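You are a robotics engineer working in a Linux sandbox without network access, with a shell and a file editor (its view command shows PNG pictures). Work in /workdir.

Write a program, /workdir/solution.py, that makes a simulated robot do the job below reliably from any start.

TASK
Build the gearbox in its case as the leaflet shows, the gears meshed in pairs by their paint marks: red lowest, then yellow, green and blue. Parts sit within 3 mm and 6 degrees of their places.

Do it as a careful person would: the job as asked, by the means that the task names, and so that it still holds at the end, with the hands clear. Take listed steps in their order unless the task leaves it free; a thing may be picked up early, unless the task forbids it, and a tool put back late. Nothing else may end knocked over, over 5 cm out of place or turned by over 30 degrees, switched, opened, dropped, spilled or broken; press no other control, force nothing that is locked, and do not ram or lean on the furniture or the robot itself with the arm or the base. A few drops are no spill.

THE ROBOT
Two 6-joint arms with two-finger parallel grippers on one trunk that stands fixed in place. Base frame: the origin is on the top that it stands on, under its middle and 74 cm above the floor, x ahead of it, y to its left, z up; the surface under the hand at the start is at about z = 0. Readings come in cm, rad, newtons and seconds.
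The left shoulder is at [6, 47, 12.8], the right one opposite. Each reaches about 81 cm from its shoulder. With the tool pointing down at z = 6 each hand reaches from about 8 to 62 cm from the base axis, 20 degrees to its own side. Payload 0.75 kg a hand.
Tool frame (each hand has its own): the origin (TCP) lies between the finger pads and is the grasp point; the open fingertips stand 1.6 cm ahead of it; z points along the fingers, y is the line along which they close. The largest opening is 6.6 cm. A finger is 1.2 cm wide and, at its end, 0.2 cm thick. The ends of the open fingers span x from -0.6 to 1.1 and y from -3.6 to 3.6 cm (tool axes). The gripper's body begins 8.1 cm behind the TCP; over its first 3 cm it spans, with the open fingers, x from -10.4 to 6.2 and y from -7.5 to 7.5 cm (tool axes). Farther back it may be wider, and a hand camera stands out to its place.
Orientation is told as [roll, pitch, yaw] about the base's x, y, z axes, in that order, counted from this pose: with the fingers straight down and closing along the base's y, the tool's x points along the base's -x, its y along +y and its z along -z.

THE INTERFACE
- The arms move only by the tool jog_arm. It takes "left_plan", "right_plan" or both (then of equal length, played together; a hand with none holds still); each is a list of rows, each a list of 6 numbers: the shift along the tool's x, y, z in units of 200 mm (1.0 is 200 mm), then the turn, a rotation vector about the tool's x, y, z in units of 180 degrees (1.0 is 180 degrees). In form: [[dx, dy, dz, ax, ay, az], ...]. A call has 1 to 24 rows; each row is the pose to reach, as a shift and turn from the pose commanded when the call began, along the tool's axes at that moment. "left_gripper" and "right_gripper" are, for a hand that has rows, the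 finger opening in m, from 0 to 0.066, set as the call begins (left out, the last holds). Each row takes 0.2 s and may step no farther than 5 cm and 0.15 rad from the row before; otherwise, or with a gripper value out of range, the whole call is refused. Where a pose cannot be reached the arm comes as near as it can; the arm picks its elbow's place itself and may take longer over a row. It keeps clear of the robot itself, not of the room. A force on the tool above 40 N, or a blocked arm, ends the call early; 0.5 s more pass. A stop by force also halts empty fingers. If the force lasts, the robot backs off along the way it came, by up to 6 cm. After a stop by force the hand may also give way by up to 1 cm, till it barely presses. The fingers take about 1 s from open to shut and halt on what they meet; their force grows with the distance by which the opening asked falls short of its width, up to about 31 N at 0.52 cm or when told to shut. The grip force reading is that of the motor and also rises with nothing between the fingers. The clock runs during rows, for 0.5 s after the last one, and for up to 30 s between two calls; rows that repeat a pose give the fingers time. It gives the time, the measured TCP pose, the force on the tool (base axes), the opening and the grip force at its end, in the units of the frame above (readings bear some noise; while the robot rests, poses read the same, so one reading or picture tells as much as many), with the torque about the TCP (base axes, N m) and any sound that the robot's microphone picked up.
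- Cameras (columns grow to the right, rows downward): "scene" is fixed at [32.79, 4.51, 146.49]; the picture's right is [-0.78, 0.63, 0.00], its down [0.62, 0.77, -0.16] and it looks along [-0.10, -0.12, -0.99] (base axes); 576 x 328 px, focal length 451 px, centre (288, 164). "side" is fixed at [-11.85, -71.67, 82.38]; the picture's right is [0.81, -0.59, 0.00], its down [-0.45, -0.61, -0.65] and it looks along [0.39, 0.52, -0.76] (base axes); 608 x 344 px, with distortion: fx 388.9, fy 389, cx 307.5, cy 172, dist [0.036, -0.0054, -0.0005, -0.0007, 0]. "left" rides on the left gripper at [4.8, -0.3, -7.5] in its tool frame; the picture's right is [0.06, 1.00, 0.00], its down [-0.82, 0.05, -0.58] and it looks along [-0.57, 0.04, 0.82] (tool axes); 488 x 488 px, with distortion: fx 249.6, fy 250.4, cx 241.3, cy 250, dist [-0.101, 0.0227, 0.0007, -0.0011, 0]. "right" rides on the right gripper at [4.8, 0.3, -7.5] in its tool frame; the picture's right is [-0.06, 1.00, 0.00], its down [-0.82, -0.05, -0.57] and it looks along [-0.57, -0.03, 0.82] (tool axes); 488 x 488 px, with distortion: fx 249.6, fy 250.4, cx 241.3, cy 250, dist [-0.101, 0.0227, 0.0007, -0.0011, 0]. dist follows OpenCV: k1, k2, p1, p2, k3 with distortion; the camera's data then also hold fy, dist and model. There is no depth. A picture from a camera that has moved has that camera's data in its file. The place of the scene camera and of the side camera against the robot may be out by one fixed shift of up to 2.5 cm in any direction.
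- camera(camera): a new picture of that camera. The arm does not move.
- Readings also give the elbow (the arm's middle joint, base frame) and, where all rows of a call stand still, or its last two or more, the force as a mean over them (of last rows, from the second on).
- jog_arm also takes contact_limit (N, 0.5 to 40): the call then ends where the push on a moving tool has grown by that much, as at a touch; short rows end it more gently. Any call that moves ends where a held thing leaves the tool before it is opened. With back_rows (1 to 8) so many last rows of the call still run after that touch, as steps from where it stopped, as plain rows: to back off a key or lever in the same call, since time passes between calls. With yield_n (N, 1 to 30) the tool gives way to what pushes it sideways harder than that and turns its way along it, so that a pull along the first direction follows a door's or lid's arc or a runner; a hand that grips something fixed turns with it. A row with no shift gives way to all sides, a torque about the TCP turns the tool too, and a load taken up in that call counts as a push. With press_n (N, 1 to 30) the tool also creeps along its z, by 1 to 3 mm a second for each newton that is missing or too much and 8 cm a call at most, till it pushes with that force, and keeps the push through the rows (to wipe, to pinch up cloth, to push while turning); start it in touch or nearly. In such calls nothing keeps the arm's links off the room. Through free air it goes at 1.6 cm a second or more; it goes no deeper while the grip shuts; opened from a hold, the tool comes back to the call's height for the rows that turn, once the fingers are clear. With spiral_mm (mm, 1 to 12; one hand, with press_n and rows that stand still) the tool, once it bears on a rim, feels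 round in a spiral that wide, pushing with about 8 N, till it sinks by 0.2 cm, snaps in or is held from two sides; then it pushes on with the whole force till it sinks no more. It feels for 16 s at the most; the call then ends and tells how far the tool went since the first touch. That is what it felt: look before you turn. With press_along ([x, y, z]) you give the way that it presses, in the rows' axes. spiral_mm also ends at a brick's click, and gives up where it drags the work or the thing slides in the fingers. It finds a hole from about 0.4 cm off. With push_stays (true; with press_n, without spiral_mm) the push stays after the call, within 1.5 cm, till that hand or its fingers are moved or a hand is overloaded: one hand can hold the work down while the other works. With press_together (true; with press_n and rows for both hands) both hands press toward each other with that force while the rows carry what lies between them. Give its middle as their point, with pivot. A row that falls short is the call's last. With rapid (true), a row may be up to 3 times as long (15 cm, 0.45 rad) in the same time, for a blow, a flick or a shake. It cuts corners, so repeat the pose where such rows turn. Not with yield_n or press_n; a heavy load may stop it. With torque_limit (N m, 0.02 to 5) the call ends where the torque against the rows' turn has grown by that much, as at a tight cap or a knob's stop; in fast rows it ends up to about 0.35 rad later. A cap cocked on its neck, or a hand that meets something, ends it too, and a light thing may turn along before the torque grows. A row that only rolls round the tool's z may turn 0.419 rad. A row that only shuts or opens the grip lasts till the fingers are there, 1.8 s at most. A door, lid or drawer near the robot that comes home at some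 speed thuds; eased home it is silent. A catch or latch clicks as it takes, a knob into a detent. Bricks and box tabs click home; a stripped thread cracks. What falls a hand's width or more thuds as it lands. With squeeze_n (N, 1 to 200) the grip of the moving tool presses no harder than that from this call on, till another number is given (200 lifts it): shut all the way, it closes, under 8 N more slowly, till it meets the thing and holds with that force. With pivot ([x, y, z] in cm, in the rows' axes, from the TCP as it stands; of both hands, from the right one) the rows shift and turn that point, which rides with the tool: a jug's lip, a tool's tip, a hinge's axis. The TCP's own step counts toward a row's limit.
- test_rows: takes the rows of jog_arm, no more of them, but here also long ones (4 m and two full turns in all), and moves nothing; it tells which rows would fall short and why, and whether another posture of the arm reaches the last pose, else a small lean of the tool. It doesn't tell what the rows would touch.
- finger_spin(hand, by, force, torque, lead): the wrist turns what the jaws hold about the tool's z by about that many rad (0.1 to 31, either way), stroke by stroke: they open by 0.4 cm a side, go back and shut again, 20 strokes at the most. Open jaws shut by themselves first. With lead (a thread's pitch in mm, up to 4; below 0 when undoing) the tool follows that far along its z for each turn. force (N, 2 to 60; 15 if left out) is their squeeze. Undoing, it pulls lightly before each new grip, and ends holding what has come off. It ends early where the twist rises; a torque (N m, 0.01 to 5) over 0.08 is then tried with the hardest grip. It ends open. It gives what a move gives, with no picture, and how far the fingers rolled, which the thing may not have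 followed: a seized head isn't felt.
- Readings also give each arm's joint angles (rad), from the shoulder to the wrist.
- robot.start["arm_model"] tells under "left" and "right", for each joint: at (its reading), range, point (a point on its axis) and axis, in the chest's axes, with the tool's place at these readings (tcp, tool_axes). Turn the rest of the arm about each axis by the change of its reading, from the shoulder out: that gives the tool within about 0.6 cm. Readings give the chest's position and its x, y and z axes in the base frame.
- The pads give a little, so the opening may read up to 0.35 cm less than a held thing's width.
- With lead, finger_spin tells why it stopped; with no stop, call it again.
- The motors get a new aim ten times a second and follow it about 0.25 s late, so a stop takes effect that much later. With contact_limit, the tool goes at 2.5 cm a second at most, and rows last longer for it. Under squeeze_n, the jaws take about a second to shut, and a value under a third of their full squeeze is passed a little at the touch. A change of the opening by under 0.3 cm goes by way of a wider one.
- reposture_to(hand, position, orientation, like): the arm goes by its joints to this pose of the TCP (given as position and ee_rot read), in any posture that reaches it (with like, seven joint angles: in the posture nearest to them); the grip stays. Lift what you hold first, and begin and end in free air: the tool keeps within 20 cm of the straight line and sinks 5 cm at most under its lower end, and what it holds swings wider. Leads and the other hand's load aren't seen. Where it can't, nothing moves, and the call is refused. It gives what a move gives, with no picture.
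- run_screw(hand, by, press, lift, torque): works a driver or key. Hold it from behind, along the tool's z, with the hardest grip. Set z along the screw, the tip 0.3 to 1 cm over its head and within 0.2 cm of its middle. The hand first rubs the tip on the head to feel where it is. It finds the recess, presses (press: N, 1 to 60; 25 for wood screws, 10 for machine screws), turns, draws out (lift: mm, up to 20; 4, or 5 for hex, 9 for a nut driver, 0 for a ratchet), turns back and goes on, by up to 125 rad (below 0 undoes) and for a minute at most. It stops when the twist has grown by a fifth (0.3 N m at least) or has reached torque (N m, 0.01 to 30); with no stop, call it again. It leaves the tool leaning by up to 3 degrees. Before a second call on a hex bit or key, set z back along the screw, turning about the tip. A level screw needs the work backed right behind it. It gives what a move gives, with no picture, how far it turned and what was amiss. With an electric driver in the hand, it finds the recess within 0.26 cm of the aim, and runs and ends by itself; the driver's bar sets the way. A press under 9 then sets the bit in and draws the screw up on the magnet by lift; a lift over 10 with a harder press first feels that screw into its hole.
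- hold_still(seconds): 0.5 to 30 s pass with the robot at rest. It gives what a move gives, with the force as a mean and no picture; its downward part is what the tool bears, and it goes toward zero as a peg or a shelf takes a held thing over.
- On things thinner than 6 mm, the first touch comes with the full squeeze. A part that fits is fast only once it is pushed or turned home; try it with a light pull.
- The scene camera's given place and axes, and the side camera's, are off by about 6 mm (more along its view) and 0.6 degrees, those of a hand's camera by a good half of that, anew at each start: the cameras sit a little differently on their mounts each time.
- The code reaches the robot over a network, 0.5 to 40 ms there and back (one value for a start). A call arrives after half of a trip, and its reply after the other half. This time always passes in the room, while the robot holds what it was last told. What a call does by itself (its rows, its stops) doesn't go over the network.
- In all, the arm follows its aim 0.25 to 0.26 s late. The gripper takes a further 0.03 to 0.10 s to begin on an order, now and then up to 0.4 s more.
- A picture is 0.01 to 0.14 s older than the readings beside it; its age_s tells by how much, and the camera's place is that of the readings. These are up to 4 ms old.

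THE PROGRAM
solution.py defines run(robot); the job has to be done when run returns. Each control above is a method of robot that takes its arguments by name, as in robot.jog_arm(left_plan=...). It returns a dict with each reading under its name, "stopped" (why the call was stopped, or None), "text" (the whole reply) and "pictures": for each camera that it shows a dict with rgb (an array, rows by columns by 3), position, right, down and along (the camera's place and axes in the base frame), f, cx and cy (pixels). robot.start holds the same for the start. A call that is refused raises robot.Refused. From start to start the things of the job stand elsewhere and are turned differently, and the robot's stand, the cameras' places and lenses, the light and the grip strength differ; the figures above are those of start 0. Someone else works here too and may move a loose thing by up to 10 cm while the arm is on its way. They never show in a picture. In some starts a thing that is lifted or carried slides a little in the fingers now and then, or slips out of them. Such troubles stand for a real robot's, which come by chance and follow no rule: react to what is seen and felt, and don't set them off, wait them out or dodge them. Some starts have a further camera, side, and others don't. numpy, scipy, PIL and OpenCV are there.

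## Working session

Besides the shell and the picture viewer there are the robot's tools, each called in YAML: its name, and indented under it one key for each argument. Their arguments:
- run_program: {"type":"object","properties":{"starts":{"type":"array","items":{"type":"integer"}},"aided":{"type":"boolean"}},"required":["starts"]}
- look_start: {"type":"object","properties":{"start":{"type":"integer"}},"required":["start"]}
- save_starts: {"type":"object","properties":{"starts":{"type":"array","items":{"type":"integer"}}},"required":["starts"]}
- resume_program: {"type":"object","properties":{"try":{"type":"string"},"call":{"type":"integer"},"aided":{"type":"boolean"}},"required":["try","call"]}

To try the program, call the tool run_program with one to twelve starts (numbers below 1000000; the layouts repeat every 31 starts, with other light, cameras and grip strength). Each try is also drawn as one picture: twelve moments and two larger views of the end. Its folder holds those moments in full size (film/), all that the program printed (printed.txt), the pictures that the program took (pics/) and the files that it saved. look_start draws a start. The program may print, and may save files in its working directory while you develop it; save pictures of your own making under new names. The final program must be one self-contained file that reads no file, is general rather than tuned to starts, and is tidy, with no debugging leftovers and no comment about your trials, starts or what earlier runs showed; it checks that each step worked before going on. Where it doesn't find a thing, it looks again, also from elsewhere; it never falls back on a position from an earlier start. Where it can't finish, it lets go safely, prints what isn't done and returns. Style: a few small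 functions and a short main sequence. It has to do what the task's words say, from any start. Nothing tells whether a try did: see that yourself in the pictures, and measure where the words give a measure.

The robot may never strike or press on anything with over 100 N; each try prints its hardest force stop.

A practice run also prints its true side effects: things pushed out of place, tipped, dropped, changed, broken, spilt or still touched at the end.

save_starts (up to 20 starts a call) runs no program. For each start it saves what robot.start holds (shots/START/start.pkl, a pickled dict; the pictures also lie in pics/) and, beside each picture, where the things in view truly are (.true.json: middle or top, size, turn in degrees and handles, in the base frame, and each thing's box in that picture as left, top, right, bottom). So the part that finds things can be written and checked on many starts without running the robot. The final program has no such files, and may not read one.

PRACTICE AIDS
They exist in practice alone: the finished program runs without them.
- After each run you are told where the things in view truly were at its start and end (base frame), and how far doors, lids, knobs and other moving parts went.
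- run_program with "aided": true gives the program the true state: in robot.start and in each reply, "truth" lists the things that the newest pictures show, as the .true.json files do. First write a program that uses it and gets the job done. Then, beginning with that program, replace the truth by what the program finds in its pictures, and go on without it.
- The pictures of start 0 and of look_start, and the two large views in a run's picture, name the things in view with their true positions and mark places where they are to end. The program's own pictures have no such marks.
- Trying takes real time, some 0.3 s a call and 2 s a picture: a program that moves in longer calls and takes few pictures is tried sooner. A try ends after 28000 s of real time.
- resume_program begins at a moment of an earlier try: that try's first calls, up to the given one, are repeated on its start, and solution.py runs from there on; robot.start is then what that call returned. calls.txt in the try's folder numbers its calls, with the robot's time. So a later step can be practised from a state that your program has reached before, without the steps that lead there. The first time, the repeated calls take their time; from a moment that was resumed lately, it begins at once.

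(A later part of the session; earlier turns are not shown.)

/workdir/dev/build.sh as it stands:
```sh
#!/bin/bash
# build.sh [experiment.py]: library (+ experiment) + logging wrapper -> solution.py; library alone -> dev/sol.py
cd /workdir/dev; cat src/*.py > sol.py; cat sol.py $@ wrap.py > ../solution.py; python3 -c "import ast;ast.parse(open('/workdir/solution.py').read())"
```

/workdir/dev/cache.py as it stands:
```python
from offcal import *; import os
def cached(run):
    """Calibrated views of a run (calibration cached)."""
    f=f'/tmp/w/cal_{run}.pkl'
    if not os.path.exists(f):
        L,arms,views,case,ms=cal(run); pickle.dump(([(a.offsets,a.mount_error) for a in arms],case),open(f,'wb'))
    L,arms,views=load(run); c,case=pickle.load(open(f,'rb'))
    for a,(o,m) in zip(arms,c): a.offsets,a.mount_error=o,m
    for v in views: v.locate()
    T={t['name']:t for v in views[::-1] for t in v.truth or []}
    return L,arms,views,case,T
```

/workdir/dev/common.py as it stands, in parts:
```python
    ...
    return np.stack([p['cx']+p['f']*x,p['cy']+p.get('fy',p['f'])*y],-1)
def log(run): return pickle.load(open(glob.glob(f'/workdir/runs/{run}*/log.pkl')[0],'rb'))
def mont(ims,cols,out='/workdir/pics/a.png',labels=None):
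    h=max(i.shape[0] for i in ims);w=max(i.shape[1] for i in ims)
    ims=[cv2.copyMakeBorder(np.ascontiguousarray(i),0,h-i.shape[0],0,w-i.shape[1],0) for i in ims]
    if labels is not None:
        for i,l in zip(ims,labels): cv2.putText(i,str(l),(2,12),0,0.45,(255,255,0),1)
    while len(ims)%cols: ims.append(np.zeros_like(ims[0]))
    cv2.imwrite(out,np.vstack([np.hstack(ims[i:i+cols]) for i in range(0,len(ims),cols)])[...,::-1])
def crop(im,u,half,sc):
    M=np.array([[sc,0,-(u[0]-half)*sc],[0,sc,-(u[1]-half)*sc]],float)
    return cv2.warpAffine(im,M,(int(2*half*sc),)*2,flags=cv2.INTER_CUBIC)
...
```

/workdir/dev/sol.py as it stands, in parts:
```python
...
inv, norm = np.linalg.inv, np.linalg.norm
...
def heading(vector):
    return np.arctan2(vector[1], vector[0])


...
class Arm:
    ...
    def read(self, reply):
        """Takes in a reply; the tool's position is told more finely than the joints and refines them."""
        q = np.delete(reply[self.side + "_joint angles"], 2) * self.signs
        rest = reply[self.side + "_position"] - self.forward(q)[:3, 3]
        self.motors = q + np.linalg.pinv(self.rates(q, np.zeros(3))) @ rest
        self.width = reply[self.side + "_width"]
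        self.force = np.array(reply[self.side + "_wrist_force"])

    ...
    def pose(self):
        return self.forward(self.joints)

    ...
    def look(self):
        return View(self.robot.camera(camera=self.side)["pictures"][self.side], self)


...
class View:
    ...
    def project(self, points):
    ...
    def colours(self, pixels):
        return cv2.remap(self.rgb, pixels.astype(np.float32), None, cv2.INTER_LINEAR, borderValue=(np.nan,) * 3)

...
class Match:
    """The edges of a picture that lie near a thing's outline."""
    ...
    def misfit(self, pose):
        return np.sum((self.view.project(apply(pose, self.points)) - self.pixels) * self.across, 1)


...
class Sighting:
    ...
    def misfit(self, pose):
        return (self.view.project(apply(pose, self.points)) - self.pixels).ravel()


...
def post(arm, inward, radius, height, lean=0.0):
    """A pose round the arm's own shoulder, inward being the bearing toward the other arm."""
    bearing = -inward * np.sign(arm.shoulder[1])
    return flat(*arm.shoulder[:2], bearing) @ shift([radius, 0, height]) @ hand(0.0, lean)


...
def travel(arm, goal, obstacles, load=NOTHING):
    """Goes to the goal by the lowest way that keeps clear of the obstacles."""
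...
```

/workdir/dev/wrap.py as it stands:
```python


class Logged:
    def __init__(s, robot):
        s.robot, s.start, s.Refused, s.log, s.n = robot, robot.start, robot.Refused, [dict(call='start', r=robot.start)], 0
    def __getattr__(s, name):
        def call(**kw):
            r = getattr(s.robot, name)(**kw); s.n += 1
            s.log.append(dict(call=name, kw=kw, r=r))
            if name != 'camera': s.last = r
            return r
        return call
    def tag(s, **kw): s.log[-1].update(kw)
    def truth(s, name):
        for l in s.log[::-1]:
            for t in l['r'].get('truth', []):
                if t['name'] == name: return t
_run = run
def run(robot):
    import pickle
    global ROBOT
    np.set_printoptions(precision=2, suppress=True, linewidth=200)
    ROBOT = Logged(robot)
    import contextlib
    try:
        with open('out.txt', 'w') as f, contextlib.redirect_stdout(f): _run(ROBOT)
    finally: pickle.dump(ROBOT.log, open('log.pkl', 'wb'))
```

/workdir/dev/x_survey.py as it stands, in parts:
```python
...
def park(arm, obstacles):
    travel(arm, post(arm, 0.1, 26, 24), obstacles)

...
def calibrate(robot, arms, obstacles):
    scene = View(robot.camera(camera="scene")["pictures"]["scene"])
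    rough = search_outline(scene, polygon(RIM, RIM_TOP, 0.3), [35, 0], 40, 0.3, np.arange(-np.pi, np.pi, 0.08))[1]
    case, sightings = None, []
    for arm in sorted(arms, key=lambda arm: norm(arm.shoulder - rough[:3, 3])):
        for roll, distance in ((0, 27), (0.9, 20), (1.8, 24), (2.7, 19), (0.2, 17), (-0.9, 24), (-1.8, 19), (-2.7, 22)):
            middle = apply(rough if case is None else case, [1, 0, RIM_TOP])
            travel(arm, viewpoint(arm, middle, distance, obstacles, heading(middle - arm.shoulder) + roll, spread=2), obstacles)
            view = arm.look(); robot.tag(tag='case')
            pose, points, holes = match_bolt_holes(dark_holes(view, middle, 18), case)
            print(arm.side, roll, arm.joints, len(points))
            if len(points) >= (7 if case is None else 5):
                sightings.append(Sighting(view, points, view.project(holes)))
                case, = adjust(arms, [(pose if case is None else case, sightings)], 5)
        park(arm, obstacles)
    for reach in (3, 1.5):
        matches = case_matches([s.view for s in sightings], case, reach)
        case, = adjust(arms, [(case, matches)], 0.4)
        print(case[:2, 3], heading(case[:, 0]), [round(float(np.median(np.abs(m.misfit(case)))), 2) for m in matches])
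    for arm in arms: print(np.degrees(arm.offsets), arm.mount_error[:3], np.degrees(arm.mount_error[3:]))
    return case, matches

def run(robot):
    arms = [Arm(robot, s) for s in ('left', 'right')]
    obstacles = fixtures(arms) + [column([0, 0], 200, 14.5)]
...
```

View /workdir/pics/a.png

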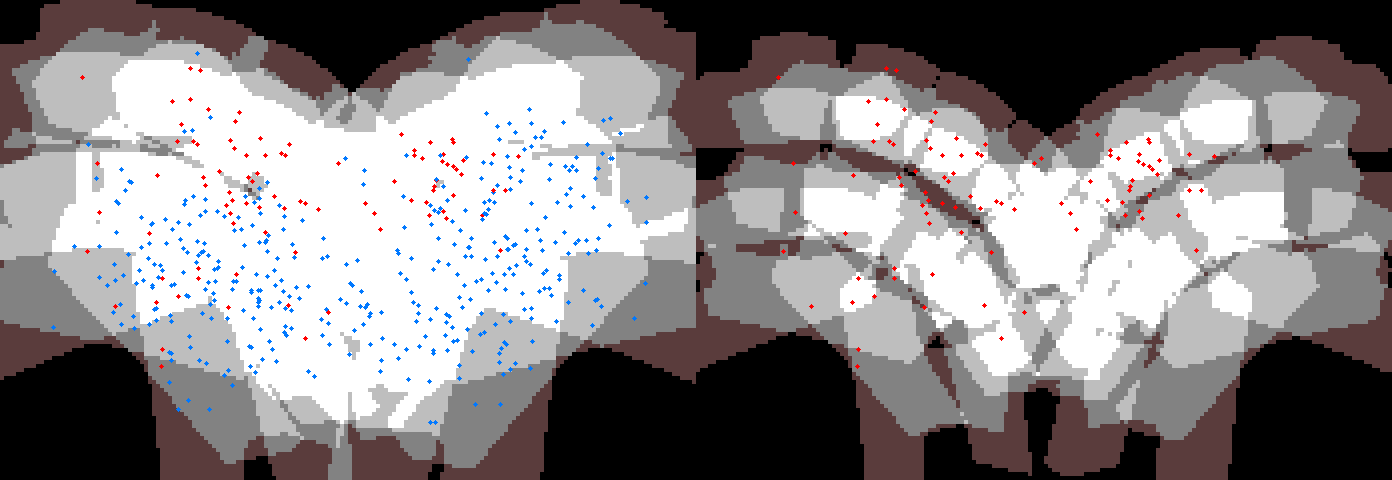

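View /workdir/pics/b.png

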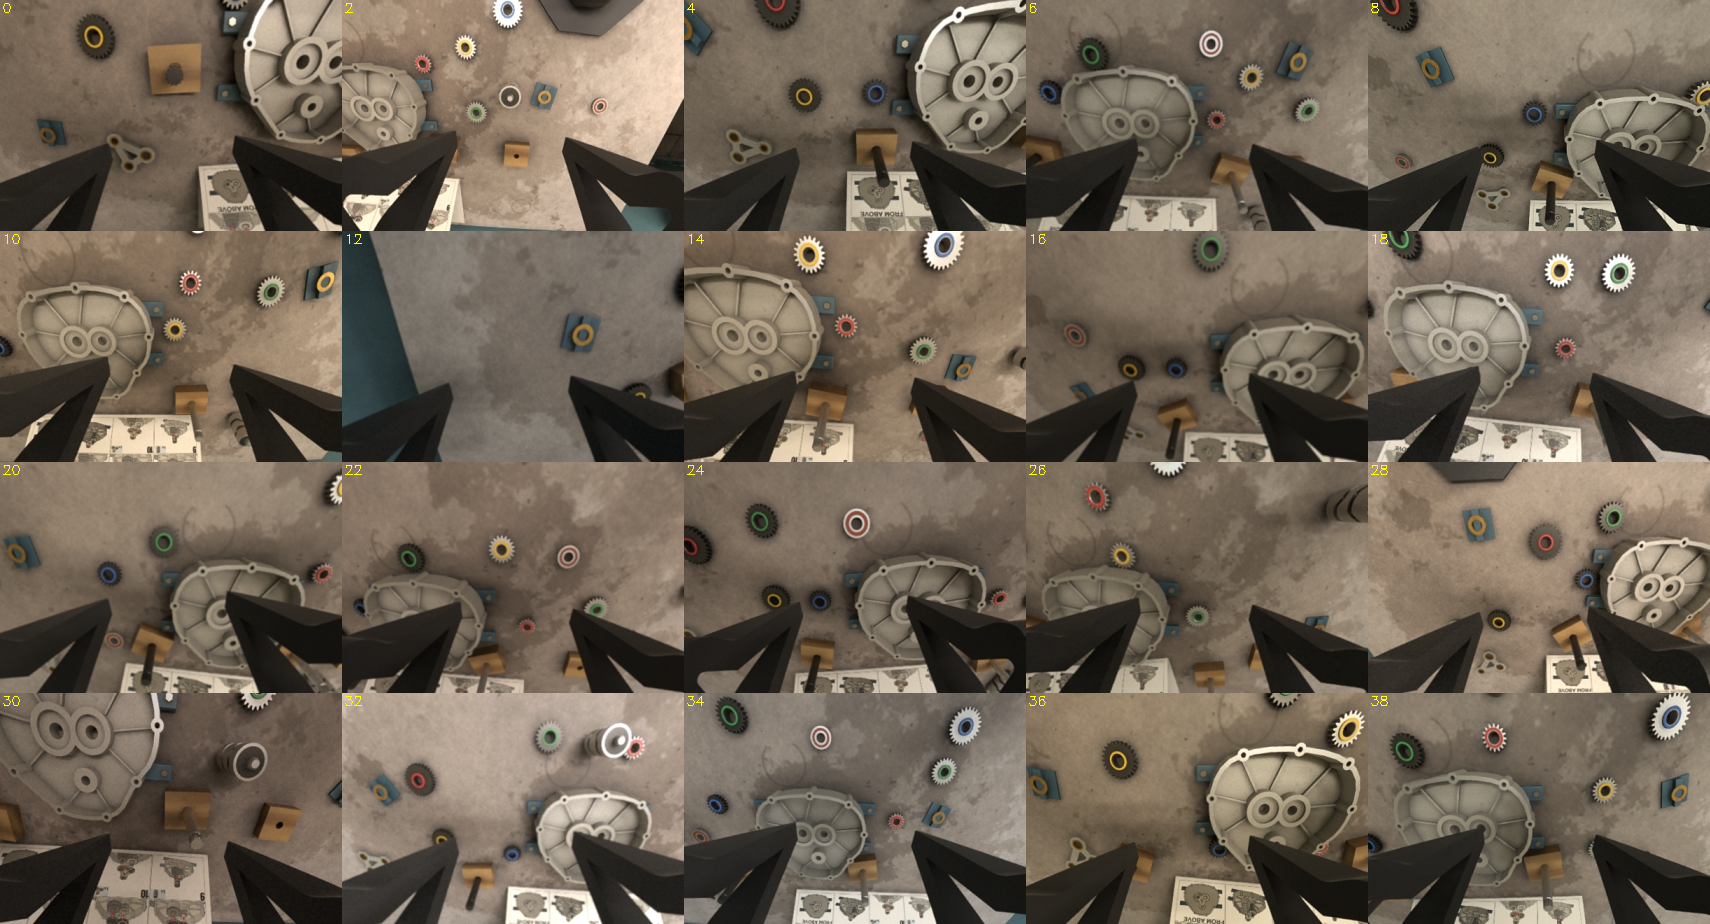

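```bash
cd /workdir/dev; python3 - <<'E'
s=open('x_survey.py').read()
s=s[:s.index("    for arm in arms:\n        for p in [(-0.4")]+'''    for arm in arms:
        for p in [(b,21,29,0) for b in (-0.3,0.3,0.9,1.5)]+[(b,37,30,0) for b in (1.35,1.0,0.65,0.3,-0.05)]+[(b,49,30,-0.22) for b in (0,0.3,0.55,0.8,1.1)]:
            travel(arm, post(arm, *p), obstacles); arm.look(); robot.tag(tag='survey')
        park(arm, obstacles)
'''
open('x_survey.py','w').write(s)
E
./build.sh x_survey.py
```

```text
(no output)
```

run_program:
  starts: [0,2,5,8,12,14,16,20,23,26,29,30]
  aided: true

```text
start 0: the program ran to its end; ended at 132 s after 97 calls; force stops 0; side effects: none; picture: runs/013_start0/film.png
truly, at the start (base frame, cm): small ball bearing middle [20.1, 4.8, 0.6], turned 76.0 degrees; input shaft middle [40.7, 5.2, 7.0], turned -89.0 degrees; red marked input gear middle [19.2, -3.1, 0.9], turned -32.0 degrees; yellow marked input gear middle [18.2, 16.2, 0.9], turned -136.0 degrees; green marked input gear middle [25.7, 21.5, 0.9], turned 75.0 degrees; blue marked input gear middle [7.8, 21.5, 0.9], turned -61.0 degrees; small shaft washer middle [26.4, 32.8, 1.5], turned -92.0 degrees; large ball bearing middle [20.3, -54.0, 0.6], turned 87.0 degrees; output shaft middle [33.0, -28.9, 6.4], turned -89.0 degrees; red marked output gear middle [16.0, -34.8, 0.9], turned 20.0 degrees; yellow marked output gear middle [28.4, -39.9, 0.9], turned 45.0 degrees; green marked output gear middle [14.1, -23.5, 0.9], turned 168.0 degrees; blue marked output gear middle [24.2, -21.2, 0.9], turned 103.0 degrees; large shaft washer middle [42.3, -52.6, 1.5], turned -99.0 degrees; selector drum middle [32.7, 9.6, 5.1], turned 167.0 degrees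; bearing plate middle [46.3, -38.0, 0.5], turned 122.0 degrees
truly, at the end (base frame, cm): small ball bearing middle [20.1, 4.8, 0.6], turned 76.0 degrees; input shaft middle [40.7, 5.2, 7.0], turned -89.0 degrees; red marked input gear middle [19.2, -3.1, 0.9], turned -32.0 degrees; yellow marked input gear middle [18.2, 16.2, 0.9], turned -136.0 degrees; green marked input gear middle [25.7, 21.5, 0.9], turned 75.0 degrees; blue marked input gear middle [7.8, 21.5, 0.9], turned -61.0 degrees; small shaft washer middle [26.4, 32.8, 1.5], turned -92.0 degrees; large ball bearing middle [20.3, -54.0, 0.6], turned 87.0 degrees; output shaft middle [33.0, -28.9, 6.4], turned -89.0 degrees; red marked output gear middle [16.0, -34.8, 0.9], turned 20.0 degrees; yellow marked output gear middle [28.4, -39.9, 0.9], turned 45.0 degrees; green marked output gear middle [14.1, -23.5, 0.9], turned 168.0 degrees; blue marked output gear middle [24.2, -21.2, 0.9], turned 103.0 degrees; large shaft washer middle [42.3, -52.6, 1.5], turned -99.0 degrees; selector drum middle [32.7, 9.6, 5.1], turned 167.0 degrees; bearing plate middle [46.3, -38.0, 0.5], turned 122.0 degrees

start 2: the program ran to its end; ended at 132 s after 97 calls; force stops 0; side effects: none; picture: runs/013_start2/film.png
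truly, at the start (base frame, cm): small ball bearing middle [29.1, 54.8, 0.6], turned 49.0 degrees; input shaft middle [41.9, 18.8, 7.0], turned -98.0 degrees; red marked input gear middle [23.3, 16.5, 0.9], turned 27.0 degrees; yellow marked input gear middle [20.2, 25.4, 0.9], turned 103.0 degrees; green marked input gear middle [32.7, 27.2, 0.9], turned -70.0 degrees; blue marked input gear middle [14.0, 33.2, 0.9], turned -53.0 degrees; small shaft washer middle [28.3, 41.9, 1.5], turned -102.0 degrees; large ball bearing middle [34.3, -42.9, 0.6], turned -152.0 degrees; output shaft middle [45.9, -8.9, 6.4], turned -90.0 degrees; red marked output gear middle [10.4, -6.4, 0.9], turned -5.0 degrees; yellow marked output gear middle [26.5, -22.1, 0.9], turned -79.0 degrees; green marked output gear middle [21.2, -13.4, 0.9], turned 112.0 degrees; blue marked output gear middle [33.0, -9.6, 0.9], turned -26.0 degrees; large shaft washer middle [34.0, -31.3, 1.5], turned -61.0 degrees; selector drum middle [27.7, 34.6, 5.1], turned 125.0 degrees; bearing plate middle [15.4, -30.0, 0.5], turned -165.0 degrees
truly, at the end (base frame, cm): small ball bearing middle [29.1, 54.8, 0.6], turned 49.0 degrees; input shaft middle [41.9, 18.8, 7.0], turned -98.0 degrees; red marked input gear middle [23.3, 16.5, 0.9], turned 27.0 degrees; yellow marked input gear middle [20.2, 25.4, 0.9], turned 103.0 degrees; green marked input gear middle [32.7, 27.2, 0.9], turned -70.0 degrees; blue marked input gear middle [14.0, 33.2, 0.9], turned -53.0 degrees; small shaft washer middle [28.3, 41.9, 1.5], turned -102.0 degrees; large ball bearing middle [34.3, -42.9, 0.6], turned -152.0 degrees; output shaft middle [45.9, -8.9, 6.4], turned -90.0 degrees; red marked output gear middle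 [10.4, -6.4, 0.9], turned -5.0 degrees; yellow marked output gear middle [26.5, -22.1, 0.9], turned -79.0 degrees; green marked output gear middle [21.2, -13.4, 0.9], turned 112.0 degrees; blue marked output gear middle [33.0, -9.6, 0.9], turned -26.0 degrees; large shaft washer middle [34.0, -31.3, 1.5], turned -61.0 degrees; selector drum middle [27.7, 34.6, 5.1], turned 125.0 degrees; bearing plate middle [15.4, -30.0, 0.5], turned -165.0 degrees

start 5: the program ran to its end; ended at 129 s after 97 calls; force stops 0; side effects: none; picture: runs/013_start5/film.png
truly, at the start (base frame, cm): small ball bearing middle [19.2, 36.9, 0.6], turned 98.0 degrees; input shaft middle [45.3, 26.4, 7.0], turned -72.0 degrees; red marked input gear middle [44.7, 16.3, 0.9], turned 37.0 degrees; yellow marked input gear middle [26.4, 13.4, 0.9], turned 137.0 degrees; green marked input gear middle [24.9, 24.9, 0.9], turned -117.0 degrees; blue marked input gear middle [9.6, 22.9, 0.9], turned -90.0 degrees; small shaft washer middle [38.0, 36.6, 1.5], turned -110.0 degrees; large ball bearing middle [19.7, -30.7, 0.6], turned 88.0 degrees; output shaft middle [48.8, -20.0, 6.4], turned -110.0 degrees; red marked output gear middle [18.2, -22.6, 0.9], turned -92.0 degrees; yellow marked output gear middle [30.5, -19.0, 0.9], turned -137.0 degrees; green marked output gear middle [21.9, 3.8, 0.9], turned -165.0 degrees; blue marked output gear middle [45.5, -3.1, 0.9], turned -89.0 degrees; large shaft washer middle [33.2, -33.8, 1.5], turned -102.0 degrees; selector drum middle [49.4, 46.8, 1.9], turned -6.0 degrees; bearing plate middle [48.0, -32.9, 0.5], turned -153.0 degrees
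truly, at the end (base frame, cm): small ball bearing middle [19.2, 36.9, 0.6], turned 98.0 degrees; input shaft middle [45.3, 26.4, 7.0], turned -72.0 degrees; red marked input gear middle [44.7, 16.3, 0.9], turned 37.0 degrees; yellow marked input gear middle [26.4, 13.4, 0.9], turned 137.0 degrees; green marked input gear middle [24.9, 24.9, 0.9], turned -117.0 degrees; blue marked input gear middle [9.6, 22.9, 0.9], turned -90.0 degrees; small shaft washer middle [38.0, 36.6, 1.5], turned -110.0 degrees; large ball bearing middle [19.7, -30.7, 0.6], turned 88.0 degrees; output shaft middle [48.8, -20.0, 6.4], turned -110.0 degrees; red marked output gear middle [18.2, -22.6, 0.9], turned -92.0 degrees; yellow marked output gear middle [30.5, -19.0, 0.9], turned -137.0 degrees; green marked output gear middle [21.9, 3.8, 0.9], turned -165.0 degrees; blue marked output gear middle [45.5, -3.1, 0.9], turned -89.0 degrees; large shaft washer middle [33.2, -33.8, 1.5], turned -102.0 degrees; selector drum middle [49.4, 46.8, 1.9], turned -6.0 degrees; bearing plate middle [48.0, -32.9, 0.5], turned -153.0 degrees

start 8: the program ran to its end; ended at 135 s after 98 calls; force stops 0; side effects: none; picture: runs/013_start8/film.png
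truly, at the start (base frame, cm): small ball bearing middle [21.4, 43.8, 0.6], turned 94.0 degrees; input shaft middle [50.9, 11.5, 7.0], turned -87.0 degrees; red marked input gear middle [39.2, 20.3, 0.9], turned -34.0 degrees; yellow marked input gear middle [34.2, 10.2, 0.9], turned 62.0 degrees; green marked input gear middle [35.1, 31.1, 0.9], turned 86.0 degrees; blue marked input gear middle [24.6, 30.0, 0.9], turned 147.0 degrees; small shaft washer middle [45.7, 40.3, 1.5], turned -90.0 degrees; large ball bearing middle [48.5, -47.3, 0.6], turned -146.0 degrees; output shaft middle [51.7, -12.8, 6.4], turned -109.0 degrees; red marked output gear middle [22.1, -34.6, 0.9], turned 88.0 degrees; yellow marked output gear middle [46.5, -25.2, 0.9], turned -55.0 degrees; green marked output gear middle [14.4, -11.2, 0.9], turned -32.0 degrees; blue marked output gear middle [37.9, -15.9, 0.9], turned 87.0 degrees; large shaft washer middle [30.3, -31.9, 1.5], turned -78.0 degrees; selector drum middle [16.5, 7.8, 5.1], turned -124.0 degrees; bearing plate middle [58.7, -26.3, 0.5], turned 22.0 degrees
truly, at the end (base frame, cm): small ball bearing middle [21.4, 43.8, 0.6], turned 94.0 degrees; input shaft middle [50.9, 11.5, 7.0], turned -87.0 degrees; red marked input gear middle [39.2, 20.3, 0.9], turned -34.0 degrees; yellow marked input gear middle [34.2, 10.2, 0.9], turned 62.0 degrees; green marked input gear middle [35.1, 31.1, 0.9], turned 86.0 degrees; blue marked input gear middle [24.6, 30.0, 0.9], turned 147.0 degrees; small shaft washer middle [45.7, 40.3, 1.5], turned -90.0 degrees; large ball bearing middle [48.5, -47.3, 0.6], turned -146.0 degrees; output shaft middle [51.7, -12.8, 6.4], turned -109.0 degrees; red marked output gear middle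 [22.1, -34.6, 0.9], turned 88.0 degrees; yellow marked output gear middle [46.5, -25.2, 0.9], turned -55.0 degrees; green marked output gear middle [14.4, -11.2, 0.9], turned -32.0 degrees; blue marked output gear middle [37.9, -15.9, 0.9], turned 87.0 degrees; large shaft washer middle [30.3, -31.9, 1.5], turned -78.0 degrees; selector drum middle [16.5, 7.8, 5.1], turned -124.0 degrees; bearing plate middle [58.7, -26.3, 0.5], turned 22.0 degrees

start 12: the program ran to its end; ended at 128 s after 98 calls; force stops 0; side effects: none; picture: runs/013_start12/film.png
truly, at the start (base frame, cm): small ball bearing middle [33.7, 51.0, 0.6], turned 170.0 degrees; input shaft middle [43.9, 21.9, 7.0], turned -110.0 degrees; red marked input gear middle [27.3, 20.7, 0.9], turned -75.0 degrees; yellow marked input gear middle [22.2, 11.5, 0.9], turned 139.0 degrees; green marked input gear middle [32.6, 29.9, 0.9], turned 83.0 degrees; blue marked input gear middle [24.4, 29.6, 0.9], turned -75.0 degrees; small shaft washer middle [46.5, 46.9, 1.5], turned -108.0 degrees; large ball bearing middle [52.0, -33.3, 0.6], turned -153.0 degrees; output shaft middle [45.1, -16.4, 6.4], turned -58.0 degrees; red marked output gear middle [31.9, -22.2, 0.9], turned -90.0 degrees; yellow marked output gear middle [49.6, -25.6, 0.9], turned -171.0 degrees; green marked output gear middle [12.8, -9.7, 0.9], turned -168.0 degrees; blue marked output gear middle [23.1, 0.0, 0.9], turned 129.0 degrees; large shaft washer middle [39.2, -37.3, 1.5], turned -98.0 degrees; selector drum middle [22.5, 43.4, 5.1], turned 82.0 degrees; bearing plate middle [11.4, -21.1, 0.5], turned 52.0 degrees
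truly, at the end (base frame, cm): small ball bearing middle [33.7, 51.0, 0.6], turned 170.0 degrees; input shaft middle [43.9, 21.9, 7.0], turned -110.0 degrees; red marked input gear middle [27.3, 20.7, 0.9], turned -75.0 degrees; yellow marked input gear middle [22.2, 11.5, 0.9], turned 139.0 degrees; green marked input gear middle [32.6, 29.9, 0.9], turned 83.0 degrees; blue marked input gear middle [24.4, 29.6, 0.9], turned -75.0 degrees; small shaft washer middle [46.5, 46.9, 1.5], turned -108.0 degrees; large ball bearing middle [52.0, -33.3, 0.6], turned -153.0 degrees; output shaft middle [45.1, -16.4, 6.4], turned -58.0 degrees; red marked output gear middle [31.9, -22.2, 0.9], turned -90.0 degrees; yellow marked output gear middle [49.6, -25.6, 0.9], turned -171.0 degrees; green marked output gear middle [12.8, -9.7, 0.9], turned -168.0 degrees; blue marked output gear middle [23.1, 0.0, 0.9], turned 129.0 degrees; large shaft washer middle [39.2, -37.3, 1.5], turned -98.0 degrees; selector drum middle [22.5, 43.4, 5.1], turned 82.0 degrees; bearing plate middle [11.4, -21.1, 0.5], turned 52.0 degrees

start 14: the program ran to its end; ended at 133 s after 98 calls; force stops 0; side effects: none; picture: runs/013_start14/film.png
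truly, at the start (base frame, cm): small ball bearing middle [57.9, 25.5, 0.6], turned -37.0 degrees; input shaft middle [49.3, 1.5, 7.0], turned -99.0 degrees; red marked input gear middle [35.2, 4.4, 0.9], turned -67.0 degrees; yellow marked input gear middle [26.5, -1.0, 0.9], turned -126.0 degrees; green marked input gear middle [37.8, 17.7, 0.9], turned 46.0 degrees; blue marked input gear middle [23.7, 16.3, 0.9], turned -68.0 degrees; small shaft washer middle [40.3, 26.4, 1.5], turned -88.0 degrees; large ball bearing middle [26.9, -56.0, 0.6], turned -45.0 degrees; output shaft middle [50.7, -32.2, 6.4], turned -97.0 degrees; red marked output gear middle [14.6, -29.0, 0.9], turned 104.0 degrees; yellow marked output gear middle [30.9, -33.8, 0.9], turned 73.0 degrees; green marked output gear middle [20.1, -15.7, 0.9], turned -49.0 degrees; blue marked output gear middle [38.8, -25.5, 0.9], turned -79.0 degrees; large shaft washer middle [37.8, -49.3, 1.5], turned -91.0 degrees; selector drum middle [36.3, 36.9, 5.1], turned -14.0 degrees; bearing plate middle [52.9, -45.1, 0.5], turned -179.0 degrees
truly, at the end (base frame, cm): small ball bearing middle [57.9, 25.5, 0.6], turned -37.0 degrees; input shaft middle [49.3, 1.5, 7.0], turned -99.0 degrees; red marked input gear middle [35.2, 4.4, 0.9], turned -67.0 degrees; yellow marked input gear middle [26.5, -1.0, 0.9], turned -126.0 degrees; green marked input gear middle [37.8, 17.7, 0.9], turned 46.0 degrees; blue marked input gear middle [23.7, 16.3, 0.9], turned -68.0 degrees; small shaft washer middle [40.3, 26.4, 1.5], turned -88.0 degrees; large ball bearing middle [26.9, -56.0, 0.6], turned -45.0 degrees; output shaft middle [50.7, -32.2, 6.4], turned -97.0 degrees; red marked output gear middle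 [14.6, -29.0, 0.9], turned 104.0 degrees; yellow marked output gear middle [30.9, -33.8, 0.9], turned 73.0 degrees; green marked output gear middle [20.1, -15.7, 0.9], turned -49.0 degrees; blue marked output gear middle [38.8, -25.5, 0.9], turned -79.0 degrees; large shaft washer middle [37.8, -49.3, 1.5], turned -91.0 degrees; selector drum middle [36.3, 36.9, 5.1], turned -14.0 degrees; bearing plate middle [52.9, -45.1, 0.5], turned -179.0 degrees

start 16: the program ran to its end; ended at 131 s after 98 calls; force stops 0; side effects: none; picture: runs/013_start16/film.png
truly, at the start (base frame, cm): small ball bearing middle [34.7, 28.0, 0.6], turned -174.0 degrees; input shaft middle [51.3, 12.3, 7.0], turned -79.0 degrees; red marked input gear middle [31.5, 12.9, 0.9], turned -100.0 degrees; yellow marked input gear middle [17.1, 11.3, 0.9], turned -48.0 degrees; green marked input gear middle [36.8, 21.0, 0.9], turned 82.0 degrees; blue marked input gear middle [21.2, 27.0, 0.9], turned 59.0 degrees; small shaft washer middle [48.2, 42.2, 1.5], turned -93.0 degrees; large ball bearing middle [35.0, -36.4, 0.6], turned -49.0 degrees; output shaft middle [53.8, -19.9, 6.4], turned -68.0 degrees; red marked output gear middle [15.9, -20.1, 0.9], turned -58.0 degrees; yellow marked output gear middle [42.0, -27.7, 0.9], turned -145.0 degrees; green marked output gear middle [25.2, -12.2, 0.9], turned 99.0 degrees; blue marked output gear middle [42.4, -18.9, 0.9], turned 30.0 degrees; large shaft washer middle [48.0, -41.7, 1.5], turned -77.0 degrees; selector drum middle [66.7, 27.5, 5.1], turned 59.0 degrees; bearing plate middle [59.4, -34.2, 0.5], turned 104.0 degrees
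truly, at the end (base frame, cm): small ball bearing middle [34.7, 28.0, 0.6], turned -174.0 degrees; input shaft middle [51.3, 12.3, 7.0], turned -79.0 degrees; red marked input gear middle [31.5, 12.9, 0.9], turned -100.0 degrees; yellow marked input gear middle [17.1, 11.3, 0.9], turned -48.0 degrees; green marked input gear middle [36.8, 21.0, 0.9], turned 82.0 degrees; blue marked input gear middle [21.2, 27.0, 0.9], turned 59.0 degrees; small shaft washer middle [48.2, 42.2, 1.5], turned -93.0 degrees; large ball bearing middle [35.0, -36.4, 0.6], turned -49.0 degrees; output shaft middle [53.8, -19.9, 6.4], turned -68.0 degrees; red marked output gear middle [15.9, -20.1, 0.9], turned -58.0 degrees; yellow marked output gear middle [42.0, -27.7, 0.9], turned -145.0 degrees; green marked output gear middle [25.2, -12.2, 0.9], turned 99.0 degrees; blue marked output gear middle [42.4, -18.9, 0.9], turned 30.0 degrees; large shaft washer middle [48.0, -41.7, 1.5], turned -77.0 degrees; selector drum middle [66.7, 27.5, 5.1], turned 59.0 degrees; bearing plate middle [59.4, -34.2, 0.5], turned 104.0 degrees

start 20: the program ran to its end; ended at 132 s after 98 calls; force stops 0; side effects: none; picture: runs/013_start20/film.png
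truly, at the start (base frame, cm): small ball bearing middle [69.9, 27.9, 0.6], turned 67.0 degrees; input shaft middle [50.9, 15.3, 7.0], turned -91.0 degrees; red marked input gear middle [34.9, 15.1, 0.9], turned -82.0 degrees; yellow marked input gear middle [23.2, 12.6, 0.9], turned -55.0 degrees; green marked input gear middle [42.5, 30.2, 0.9], turned -108.0 degrees; blue marked input gear middle [32.1, 25.9, 0.9], turned 90.0 degrees; small shaft washer middle [42.2, 43.1, 1.5], turned -110.0 degrees; large ball bearing middle [50.5, -22.5, 0.6], turned -99.0 degrees; output shaft middle [50.2, -14.3, 6.4], turned -112.0 degrees; red marked output gear middle [16.1, -20.7, 0.9], turned -120.0 degrees; yellow marked output gear middle [48.6, -30.6, 0.9], turned 79.0 degrees; green marked output gear middle [31.6, -12.2, 0.9], turned -31.0 degrees; blue marked output gear middle [36.8, -21.4, 0.9], turned 12.0 degrees; large shaft washer middle [33.1, -36.7, 1.5], turned -85.0 degrees; selector drum middle [59.5, 26.0, 5.1], turned 7.0 degrees; bearing plate middle [57.1, -40.7, 0.5], turned -92.0 degrees
truly, at the end (base frame, cm): small ball bearing middle [69.9, 27.9, 0.6], turned 67.0 degrees; input shaft middle [50.9, 15.3, 7.0], turned -91.0 degrees; red marked input gear middle [34.9, 15.1, 0.9], turned -82.0 degrees; yellow marked input gear middle [23.2, 12.6, 0.9], turned -55.0 degrees; green marked input gear middle [42.5, 30.2, 0.9], turned -108.0 degrees; blue marked input gear middle [32.1, 25.9, 0.9], turned 90.0 degrees; small shaft washer middle [42.2, 43.1, 1.5], turned -110.0 degrees; large ball bearing middle [50.5, -22.5, 0.6], turned -99.0 degrees; output shaft middle [50.2, -14.3, 6.4], turned -112.0 degrees; red marked output gear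 middle [16.1, -20.7, 0.9], turned -120.0 degrees; yellow marked output gear middle [48.6, -30.6, 0.9], turned 79.0 degrees; green marked output gear middle [31.6, -12.2, 0.9], turned -31.0 degrees; blue marked output gear middle [36.8, -21.4, 0.9], turned 12.0 degrees; large shaft washer middle [33.1, -36.7, 1.5], turned -85.0 degrees; selector drum middle [59.5, 26.0, 5.1], turned 7.0 degrees; bearing plate middle [57.1, -40.7, 0.5], turned -92.0 degrees

start 23: the program ran to its end; ended at 132 s after 98 calls; force stops 0; side effects: none; picture: runs/013_start23/film.png
truly, at the start (base frame, cm): small ball bearing middle [17.0, 29.4, 0.6], turned 92.0 degrees; input shaft middle [53.6, 21.8, 7.0], turned -68.0 degrees; red marked input gear middle [41.4, 12.6, 0.9], turned -164.0 degrees; yellow marked input gear middle [31.0, 24.0, 0.9], turned 107.0 degrees; green marked input gear middle [41.7, 30.5, 0.9], turned -66.0 degrees; blue marked input gear middle [39.4, 22.9, 0.9], turned -176.0 degrees; small shaft washer middle [33.6, 38.5, 1.5], turned -122.0 degrees; large ball bearing middle [27.6, -11.2, 0.6], turned -178.0 degrees; output shaft middle [49.8, -17.9, 6.4], turned -93.0 degrees; red marked output gear middle [20.3, -34.6, 0.9], turned 165.0 degrees; yellow marked output gear middle [28.6, -29.5, 0.9], turned -96.0 degrees; green marked output gear middle [42.5, -26.7, 0.9], turned -86.0 degrees; blue marked output gear middle [35.2, -17.3, 0.9], turned 105.0 degrees; large shaft washer middle [44.6, -41.9, 1.5], turned -118.0 degrees; selector drum middle [61.3, 29.3, 5.1], turned -90.0 degrees; bearing plate middle [56.8, -34.7, 0.5], turned 136.0 degrees
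truly, at the end (base frame, cm): small ball bearing middle [17.0, 29.4, 0.6], turned 92.0 degrees; input shaft middle [53.6, 21.8, 7.0], turned -68.0 degrees; red marked input gear middle [41.4, 12.6, 0.9], turned -164.0 degrees; yellow marked input gear middle [31.0, 24.0, 0.9], turned 107.0 degrees; green marked input gear middle [41.7, 30.5, 0.9], turned -66.0 degrees; blue marked input gear middle [39.4, 22.9, 0.9], turned -176.0 degrees; large ball bearing middle [27.6, -11.2, 0.6], turned -178.0 degrees; output shaft middle [49.8, -17.9, 6.4], turned -93.0 degrees; red marked output gear middle [20.3, -34.6, 0.9], turned 165.0 degrees; yellow marked output gear middle [28.6, -29.5, 0.9], turned -96.0 degrees; green marked output gear middle [42.5, -26.7, 0.9], turned -86.0 degrees; blue marked output gear middle [35.2, -17.3, 0.9], turned 105.0 degrees; large shaft washer middle [44.6, -41.9, 1.5], turned -118.0 degrees; selector drum middle [61.3, 29.3, 5.1], turned -90.0 degrees; bearing plate middle [56.8, -34.7, 0.5], turned 136.0 degrees; washer rest middle [33.6, 38.5, 0.7], turned -122.0 degrees

start 26: the program ran to its end; ended at 131 s after 98 calls; force stops 0; side effects: none; picture: runs/013_start26/film.png
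truly, at the start (base frame, cm): small ball bearing middle [53.0, 48.5, 0.6], turned 152.0 degrees; input shaft middle [58.9, 20.1, 7.0], turned -81.0 degrees; red marked input gear middle [23.9, 1.2, 0.9], turned 53.0 degrees; yellow marked input gear middle [31.9, 3.6, 0.9], turned -124.0 degrees; green marked input gear middle [42.7, 16.3, 0.9], turned 73.0 degrees; blue marked input gear middle [18.8, 11.5, 0.9], turned 118.0 degrees; small shaft washer middle [44.3, 41.5, 1.5], turned -81.0 degrees; large ball bearing middle [50.3, -49.9, 0.6], turned -80.0 degrees; output shaft middle [47.2, -21.5, 6.4], turned -107.0 degrees; red marked output gear middle [31.3, -26.0, 0.9], turned -2.0 degrees; yellow marked output gear middle [46.8, -30.8, 0.9], turned 104.0 degrees; green marked output gear middle [29.5, -16.2, 0.9], turned 73.0 degrees; blue marked output gear middle [50.8, -11.3, 0.9], turned 5.0 degrees; large shaft washer middle [41.2, -41.9, 1.5], turned -125.0 degrees; selector drum middle [23.3, 35.6, 5.1], turned 179.0 degrees; bearing plate middle [23.7, -46.6, 0.5], turned -11.0 degrees
truly, at the end (base frame, cm): small ball bearing middle [53.0, 48.5, 0.6], turned 152.0 degrees; input shaft middle [58.9, 20.1, 7.0], turned -81.0 degrees; red marked input gear middle [23.9, 1.2, 0.9], turned 53.0 degrees; yellow marked input gear middle [31.9, 3.6, 0.9], turned -124.0 degrees; green marked input gear middle [42.7, 16.3, 0.9], turned 73.0 degrees; blue marked input gear middle [18.8, 11.5, 0.9], turned 118.0 degrees; small shaft washer middle [44.3, 41.5, 1.5], turned -81.0 degrees; large ball bearing middle [50.3, -49.9, 0.6], turned -80.0 degrees; output shaft middle [47.2, -21.5, 6.4], turned -107.0 degrees; red marked output gear middle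 [31.3, -26.0, 0.9], turned -2.0 degrees; yellow marked output gear middle [46.8, -30.8, 0.9], turned 104.0 degrees; green marked output gear middle [29.5, -16.2, 0.9], turned 73.0 degrees; blue marked output gear middle [50.8, -11.3, 0.9], turned 5.0 degrees; large shaft washer middle [41.2, -41.9, 1.5], turned -125.0 degrees; selector drum middle [23.3, 35.6, 5.1], turned 179.0 degrees; bearing plate middle [23.7, -46.6, 0.5], turned -11.0 degrees

start 29: the program ran to its end; ended at 132 s after 97 calls; force stops 0; side effects: none; picture: runs/013_start29/film.png
truly, at the start (base frame, cm): small ball bearing middle [55.3, 30.4, 0.6], turned -85.0 degrees; input shaft middle [50.3, 0.3, 7.0], turned -67.0 degrees; red marked input gear middle [38.6, 8.2, 0.9], turned -24.0 degrees; yellow marked input gear middle [22.4, -3.6, 0.9], turned -13.0 degrees; green marked input gear middle [27.4, 12.2, 0.9], turned 5.0 degrees; blue marked input gear middle [13.5, -0.5, 0.9], turned 75.0 degrees; small shaft washer middle [36.9, 32.6, 1.5], turned -125.0 degrees; large ball bearing middle [49.1, -38.3, 0.6], turned -64.0 degrees; output shaft middle [51.0, -27.5, 6.4], turned -92.0 degrees; red marked output gear middle [24.6, -38.4, 0.9], turned 65.0 degrees; yellow marked output gear middle [36.5, -40.8, 0.9], turned 163.0 degrees; green marked output gear middle [34.6, -27.8, 0.9], turned -85.0 degrees; blue marked output gear middle [50.9, -17.5, 0.9], turned 165.0 degrees; selector drum middle [22.4, 22.2, 5.1], turned -144.0 degrees; bearing plate middle [57.7, -49.4, 0.5], turned -127.0 degrees; shaft block middle [50.3, 0.3, 1.5], turned -67.0 degrees
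truly, at the end (base frame, cm): small ball bearing middle [55.3, 30.4, 0.6], turned -85.0 degrees; input shaft middle [50.3, 0.3, 7.0], turned -67.0 degrees; red marked input gear middle [38.6, 8.2, 0.9], turned -24.0 degrees; yellow marked input gear middle [22.4, -3.6, 0.9], turned -13.0 degrees; green marked input gear middle [27.4, 12.2, 0.9], turned 5.0 degrees; blue marked input gear middle [13.5, -0.5, 0.9], turned 75.0 degrees; small shaft washer middle [36.9, 32.6, 1.5], turned -125.0 degrees; large ball bearing middle [49.1, -38.3, 0.6], turned -64.0 degrees; output shaft middle [51.0, -27.5, 6.4], turned -92.0 degrees; red marked output gear middle [24.6, -38.4, 0.9], turned 65.0 degrees; yellow marked output gear middle [36.5, -40.8, 0.9], turned 163.0 degrees; green marked output gear middle [34.6, -27.8, 0.9], turned -85.0 degrees; blue marked output gear middle [50.9, -17.5, 0.9], turned 165.0 degrees; large shaft washer middle [25.9, -51.1, 1.5], turned -67.0 degrees; selector drum middle [22.4, 22.2, 5.1], turned -144.0 degrees; bearing plate middle [57.7, -49.4, 0.5], turned -127.0 degrees

start 30: the program ran to its end; ended at 129 s after 96 calls; force stops 0; side effects: none; picture: runs/013_start30/film.png
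truly, at the start (base frame, cm): small ball bearing middle [19.1, 42.2, 0.6], turned -60.0 degrees; input shaft middle [36.5, 15.3, 7.0], turned -87.0 degrees; red marked input gear middle [18.4, 10.4, 0.9], turned 140.0 degrees; yellow marked input gear middle [15.4, 3.3, 0.9], turned -46.0 degrees; green marked input gear middle [20.3, 22.4, 0.9], turned 111.0 degrees; blue marked input gear middle [11.8, 26.2, 0.9], turned 34.0 degrees; small shaft washer middle [30.4, 43.5, 1.5], turned -114.0 degrees; large ball bearing middle [8.9, -11.6, 0.6], turned 34.0 degrees; output shaft middle [40.3, -18.1, 6.4], turned -99.0 degrees; red marked output gear middle [11.0, -34.4, 0.9], turned 126.0 degrees; yellow marked output gear middle [33.2, -30.4, 0.9], turned 164.0 degrees; green marked output gear middle [0.8, -15.7, 0.9], turned 90.0 degrees; blue marked output gear middle [21.1, -18.7, 0.9], turned 38.0 degrees; large shaft washer middle [32.5, -41.5, 1.5], turned -116.0 degrees; selector drum middle [28.5, 20.7, 5.1], turned -94.0 degrees; bearing plate middle [54.3, -36.5, 0.5], turned -44.0 degrees
truly, at the end (base frame, cm): small ball bearing middle [19.1, 42.2, 0.6], turned -60.0 degrees; input shaft middle [36.5, 15.3, 7.0], turned -87.0 degrees; red marked input gear middle [18.4, 10.4, 0.9], turned 140.0 degrees; yellow marked input gear middle [15.4, 3.3, 0.9], turned -46.0 degrees; green marked input gear middle [20.3, 22.4, 0.9], turned 111.0 degrees; blue marked input gear middle [11.8, 26.2, 0.9], turned 34.0 degrees; small shaft washer middle [30.4, 43.5, 1.5], turned -114.0 degrees; large ball bearing middle [8.9, -11.6, 0.6], turned 34.0 degrees; output shaft middle [40.3, -18.1, 6.4], turned -99.0 degrees; red marked output gear middle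 [11.0, -34.4, 0.9], turned 126.0 degrees; yellow marked output gear middle [33.2, -30.4, 0.9], turned 164.0 degrees; green marked output gear middle [0.8, -15.7, 0.9], turned 90.0 degrees; blue marked output gear middle [21.1, -18.7, 0.9], turned 38.0 degrees; large shaft washer middle [32.5, -41.5, 1.5], turned -116.0 degrees; selector drum middle [28.5, 20.7, 5.1], turned -94.0 degrees; bearing plate middle [54.3, -36.5, 0.5], turned -44.0 degrees
```

```bash
ls /workdir/runs
```

```text
003_start5
004_start0
005_start21
006_start5
007_start21
007_start24
007_start28
007_start3
008_start21
009_start21
010_start21
011_start21
012_start21
013_start0
013_start12
013_start14
013_start16
013_start2
013_start20
013_start23
013_start26
013_start29
013_start30
013_start5
013_start8
```

```bash
cd /workdir/dev; cat >> cache.py <<'E'
RUNS=[f'013_start{n}' for n in (0,2,5,8,12,14,16,20,23,26,29,30)]+[f'007_start{n}' for n in (3,21,24,28)]
E
sed -i "s#glob.glob(f'/workdir/runs/{run}\*/log.pkl')\[0\]#sorted(glob.glob(f'/workdir/runs/{run}*/log.pkl'),key=len)[0]#" common.py
cat > t.py <<'E'
from cache import *; import time
for r in RUNS[int(sys.argv[1])::2]:
    t=time.time(); L,arms,views,case,T=cached(r)
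    ms=[S.Match(v,case,np.vstack([S.RIM_OUTLINE,S.BOSS_OUTLINE]),1.5,S.GREY,8) for v in views if v.tag=='case']
    print(r,round(time.time()-t),case[:2,3],round(S.heading(case[:,0]),2),'worst view',max(np.median(np.abs(m.misfit(case))) for m in ms).round(2),min(len(m.points) for m in ms),[np.degrees(a.offsets).round(1) for a in arms])
E
(OMP_NUM_THREADS=1 python3 t.py 0 & OMP_NUM_THREADS=1 python3 t.py 1; wait)
```

```text
013_start2 7 [31.952  4.982] -0.0 worst view 0.22 363 [array([ 0.7, -0.1,  0.5, -1.7, -0.1, -0.1]), array([-1.3, -0.2,  0.2,  2.6,  1. ,  0.5])]
013_start8 8 [41.665 -0.516] -0.01 worst view 0.33 384 [array([-0.9, -0.1,  0.3,  0.4, -1.4,  1. ]), array([ 1.3, -0.1,  0.6, -5.2,  0.5,  0.1])]
013_start14 6 [37.481 -9.753] 0.01 worst view 0.78 149 [array([-0.2,  0.2, -0.1,  1. , -0.8, -2.6]), array([-0.7,  0.4, -0.8,  1.9, -0.3, -4. ])]
013_start20 8 [41.82  -0.037] -0.01 worst view 0.28 377 [array([ 0.8, -0.1,  0.2, -2.2,  0.4,  3. ]), array([-0.2, -0.3,  0.3,  0.3,  0.7, -4.1])]
013_start26 6 [42.573 -0.393] -0.02 worst view 0.25 382 [array([-0.6,  0.4, -0.4,  0.2, -2.5,  1.6]), array([-0.8,  0.1, -0.2,  0.5,  0. , -0.6])]
013_start30 7 [26.601 -0.285] -0.02 worst view 0.38 342 [array([-1.5,  0.3, -0.2,  1.4, -1.4, -1.9]), array([ 0.1, -0.1,  0.8, -1.7,  1. ,  2.6])]
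007_start21 0 [27.194  0.283] 0.01 worst view 0.26 356 [array([-1.1,  0.3, -0.1,  3.7, -0.1,  0.2]), array([-0.8, -0.3, -0.1,  2.7, -0.8, -5.9])]
007_start28 0 [ 32.024 -14.804] -0.01 worst view 0.23 365 [array([ 0.1,  0.1,  0.4,  0.8,  0.3, -1.6]), array([ 0.3, -0.2,  0. ,  0. , -0.9, -2.4])]
013_start0 7 [ 32.181 -10.093] 0.01 worst view 0.26 358 [array([ 1.8, -0.3, -0.3, -4.2,  1.2, -1.4]), array([ 0.4,  0.5, -0.4, -1.8,  0.2, -1.3])]
013_start5 7 [36.706  4.999] -0.01 worst view 0.57 375 [array([0. , 0.1, 0.2, 0.2, 0.7, 1. ]), array([ 0.8,  0.2, -0.2, -1.6,  0.5, -1.6])]
013_start12 7 [36.144  5.173] -0.0 worst view 0.29 354 [array([-0.6,  0.3, -0.2,  2.1,  2.5, -3.2]), array([ 0.8, -0.1,  0.1, -1.5,  1.3, -1. ])]
013_start16 6 [42.324 -0.458] -0.0 worst view 0.32 370 [array([-0.3,  0.4, -0.6, -0.4, -1. , -1. ]), array([ 1.9,  0.5, -0.6, -6.4, -0.7,  1.8])]
013_start23 6 [42.271 -0.604] -0.01 worst view 0.4 379 [array([ 0.7,  0.2, -0.7, -3.3, -0.7,  3.1]), array([ 0.8,  0.2, -0.2, -4.2,  0.3,  0.3])]
013_start29 8 [37.041 -9.494] 0.01 worst view 0.34 361 [array([ 0.8, -0. ,  0.3,  0. ,  1.7,  0.4]), array([-0. , -0.2, -0.5,  2.3, -0.8, -0.2])]
007_start3 0 [42.502  9.824] -0.01 worst view 0.27 362 [array([-1.1,  0.3, -0.5,  2.2, -1.8,  0.5]), array([ 0.8,  0. , -0.3, -2.5, -1. ,  0.6])]
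007_start24 0 [42.391  0.376] 0.0 worst view 0.4 377 [array([ 1.6, -0.4,  0.6, -2.7, -0.4, -0. ]), array([ 0.6,  0.2, -0.3, -0.3, -1.8,  1. ])]
```

```bash
cd /workdir/dev; cat > t.py <<'E'
from cache import *
ims=[];lab=[]
for r in RUNS[:6]:
    L,arms,views,case,T=cached(r)
    for name in ('input shaft','output shaft','selector drum'):
        c=np.array(T[name]['centre']); top=np.r_[c[:2],T[name]['foot_top_z'][1]]
        vs=[v for v in views if v.tag=='survey' and np.isfinite(v.colours(v.project(np.array([[c,top]])))).all()]
        vs.sort(key=lambda v:np.linalg.norm(v.pose[:3,3]-c))
        for v in (vs*4)[:4]:
            ims.append(crop(v.raw,v.project((c+top)/2),50,1.5)); lab.append(r[9:])
mont(ims,12,labels=lab)
E
python3 t.py
```

```text
(no output)
```

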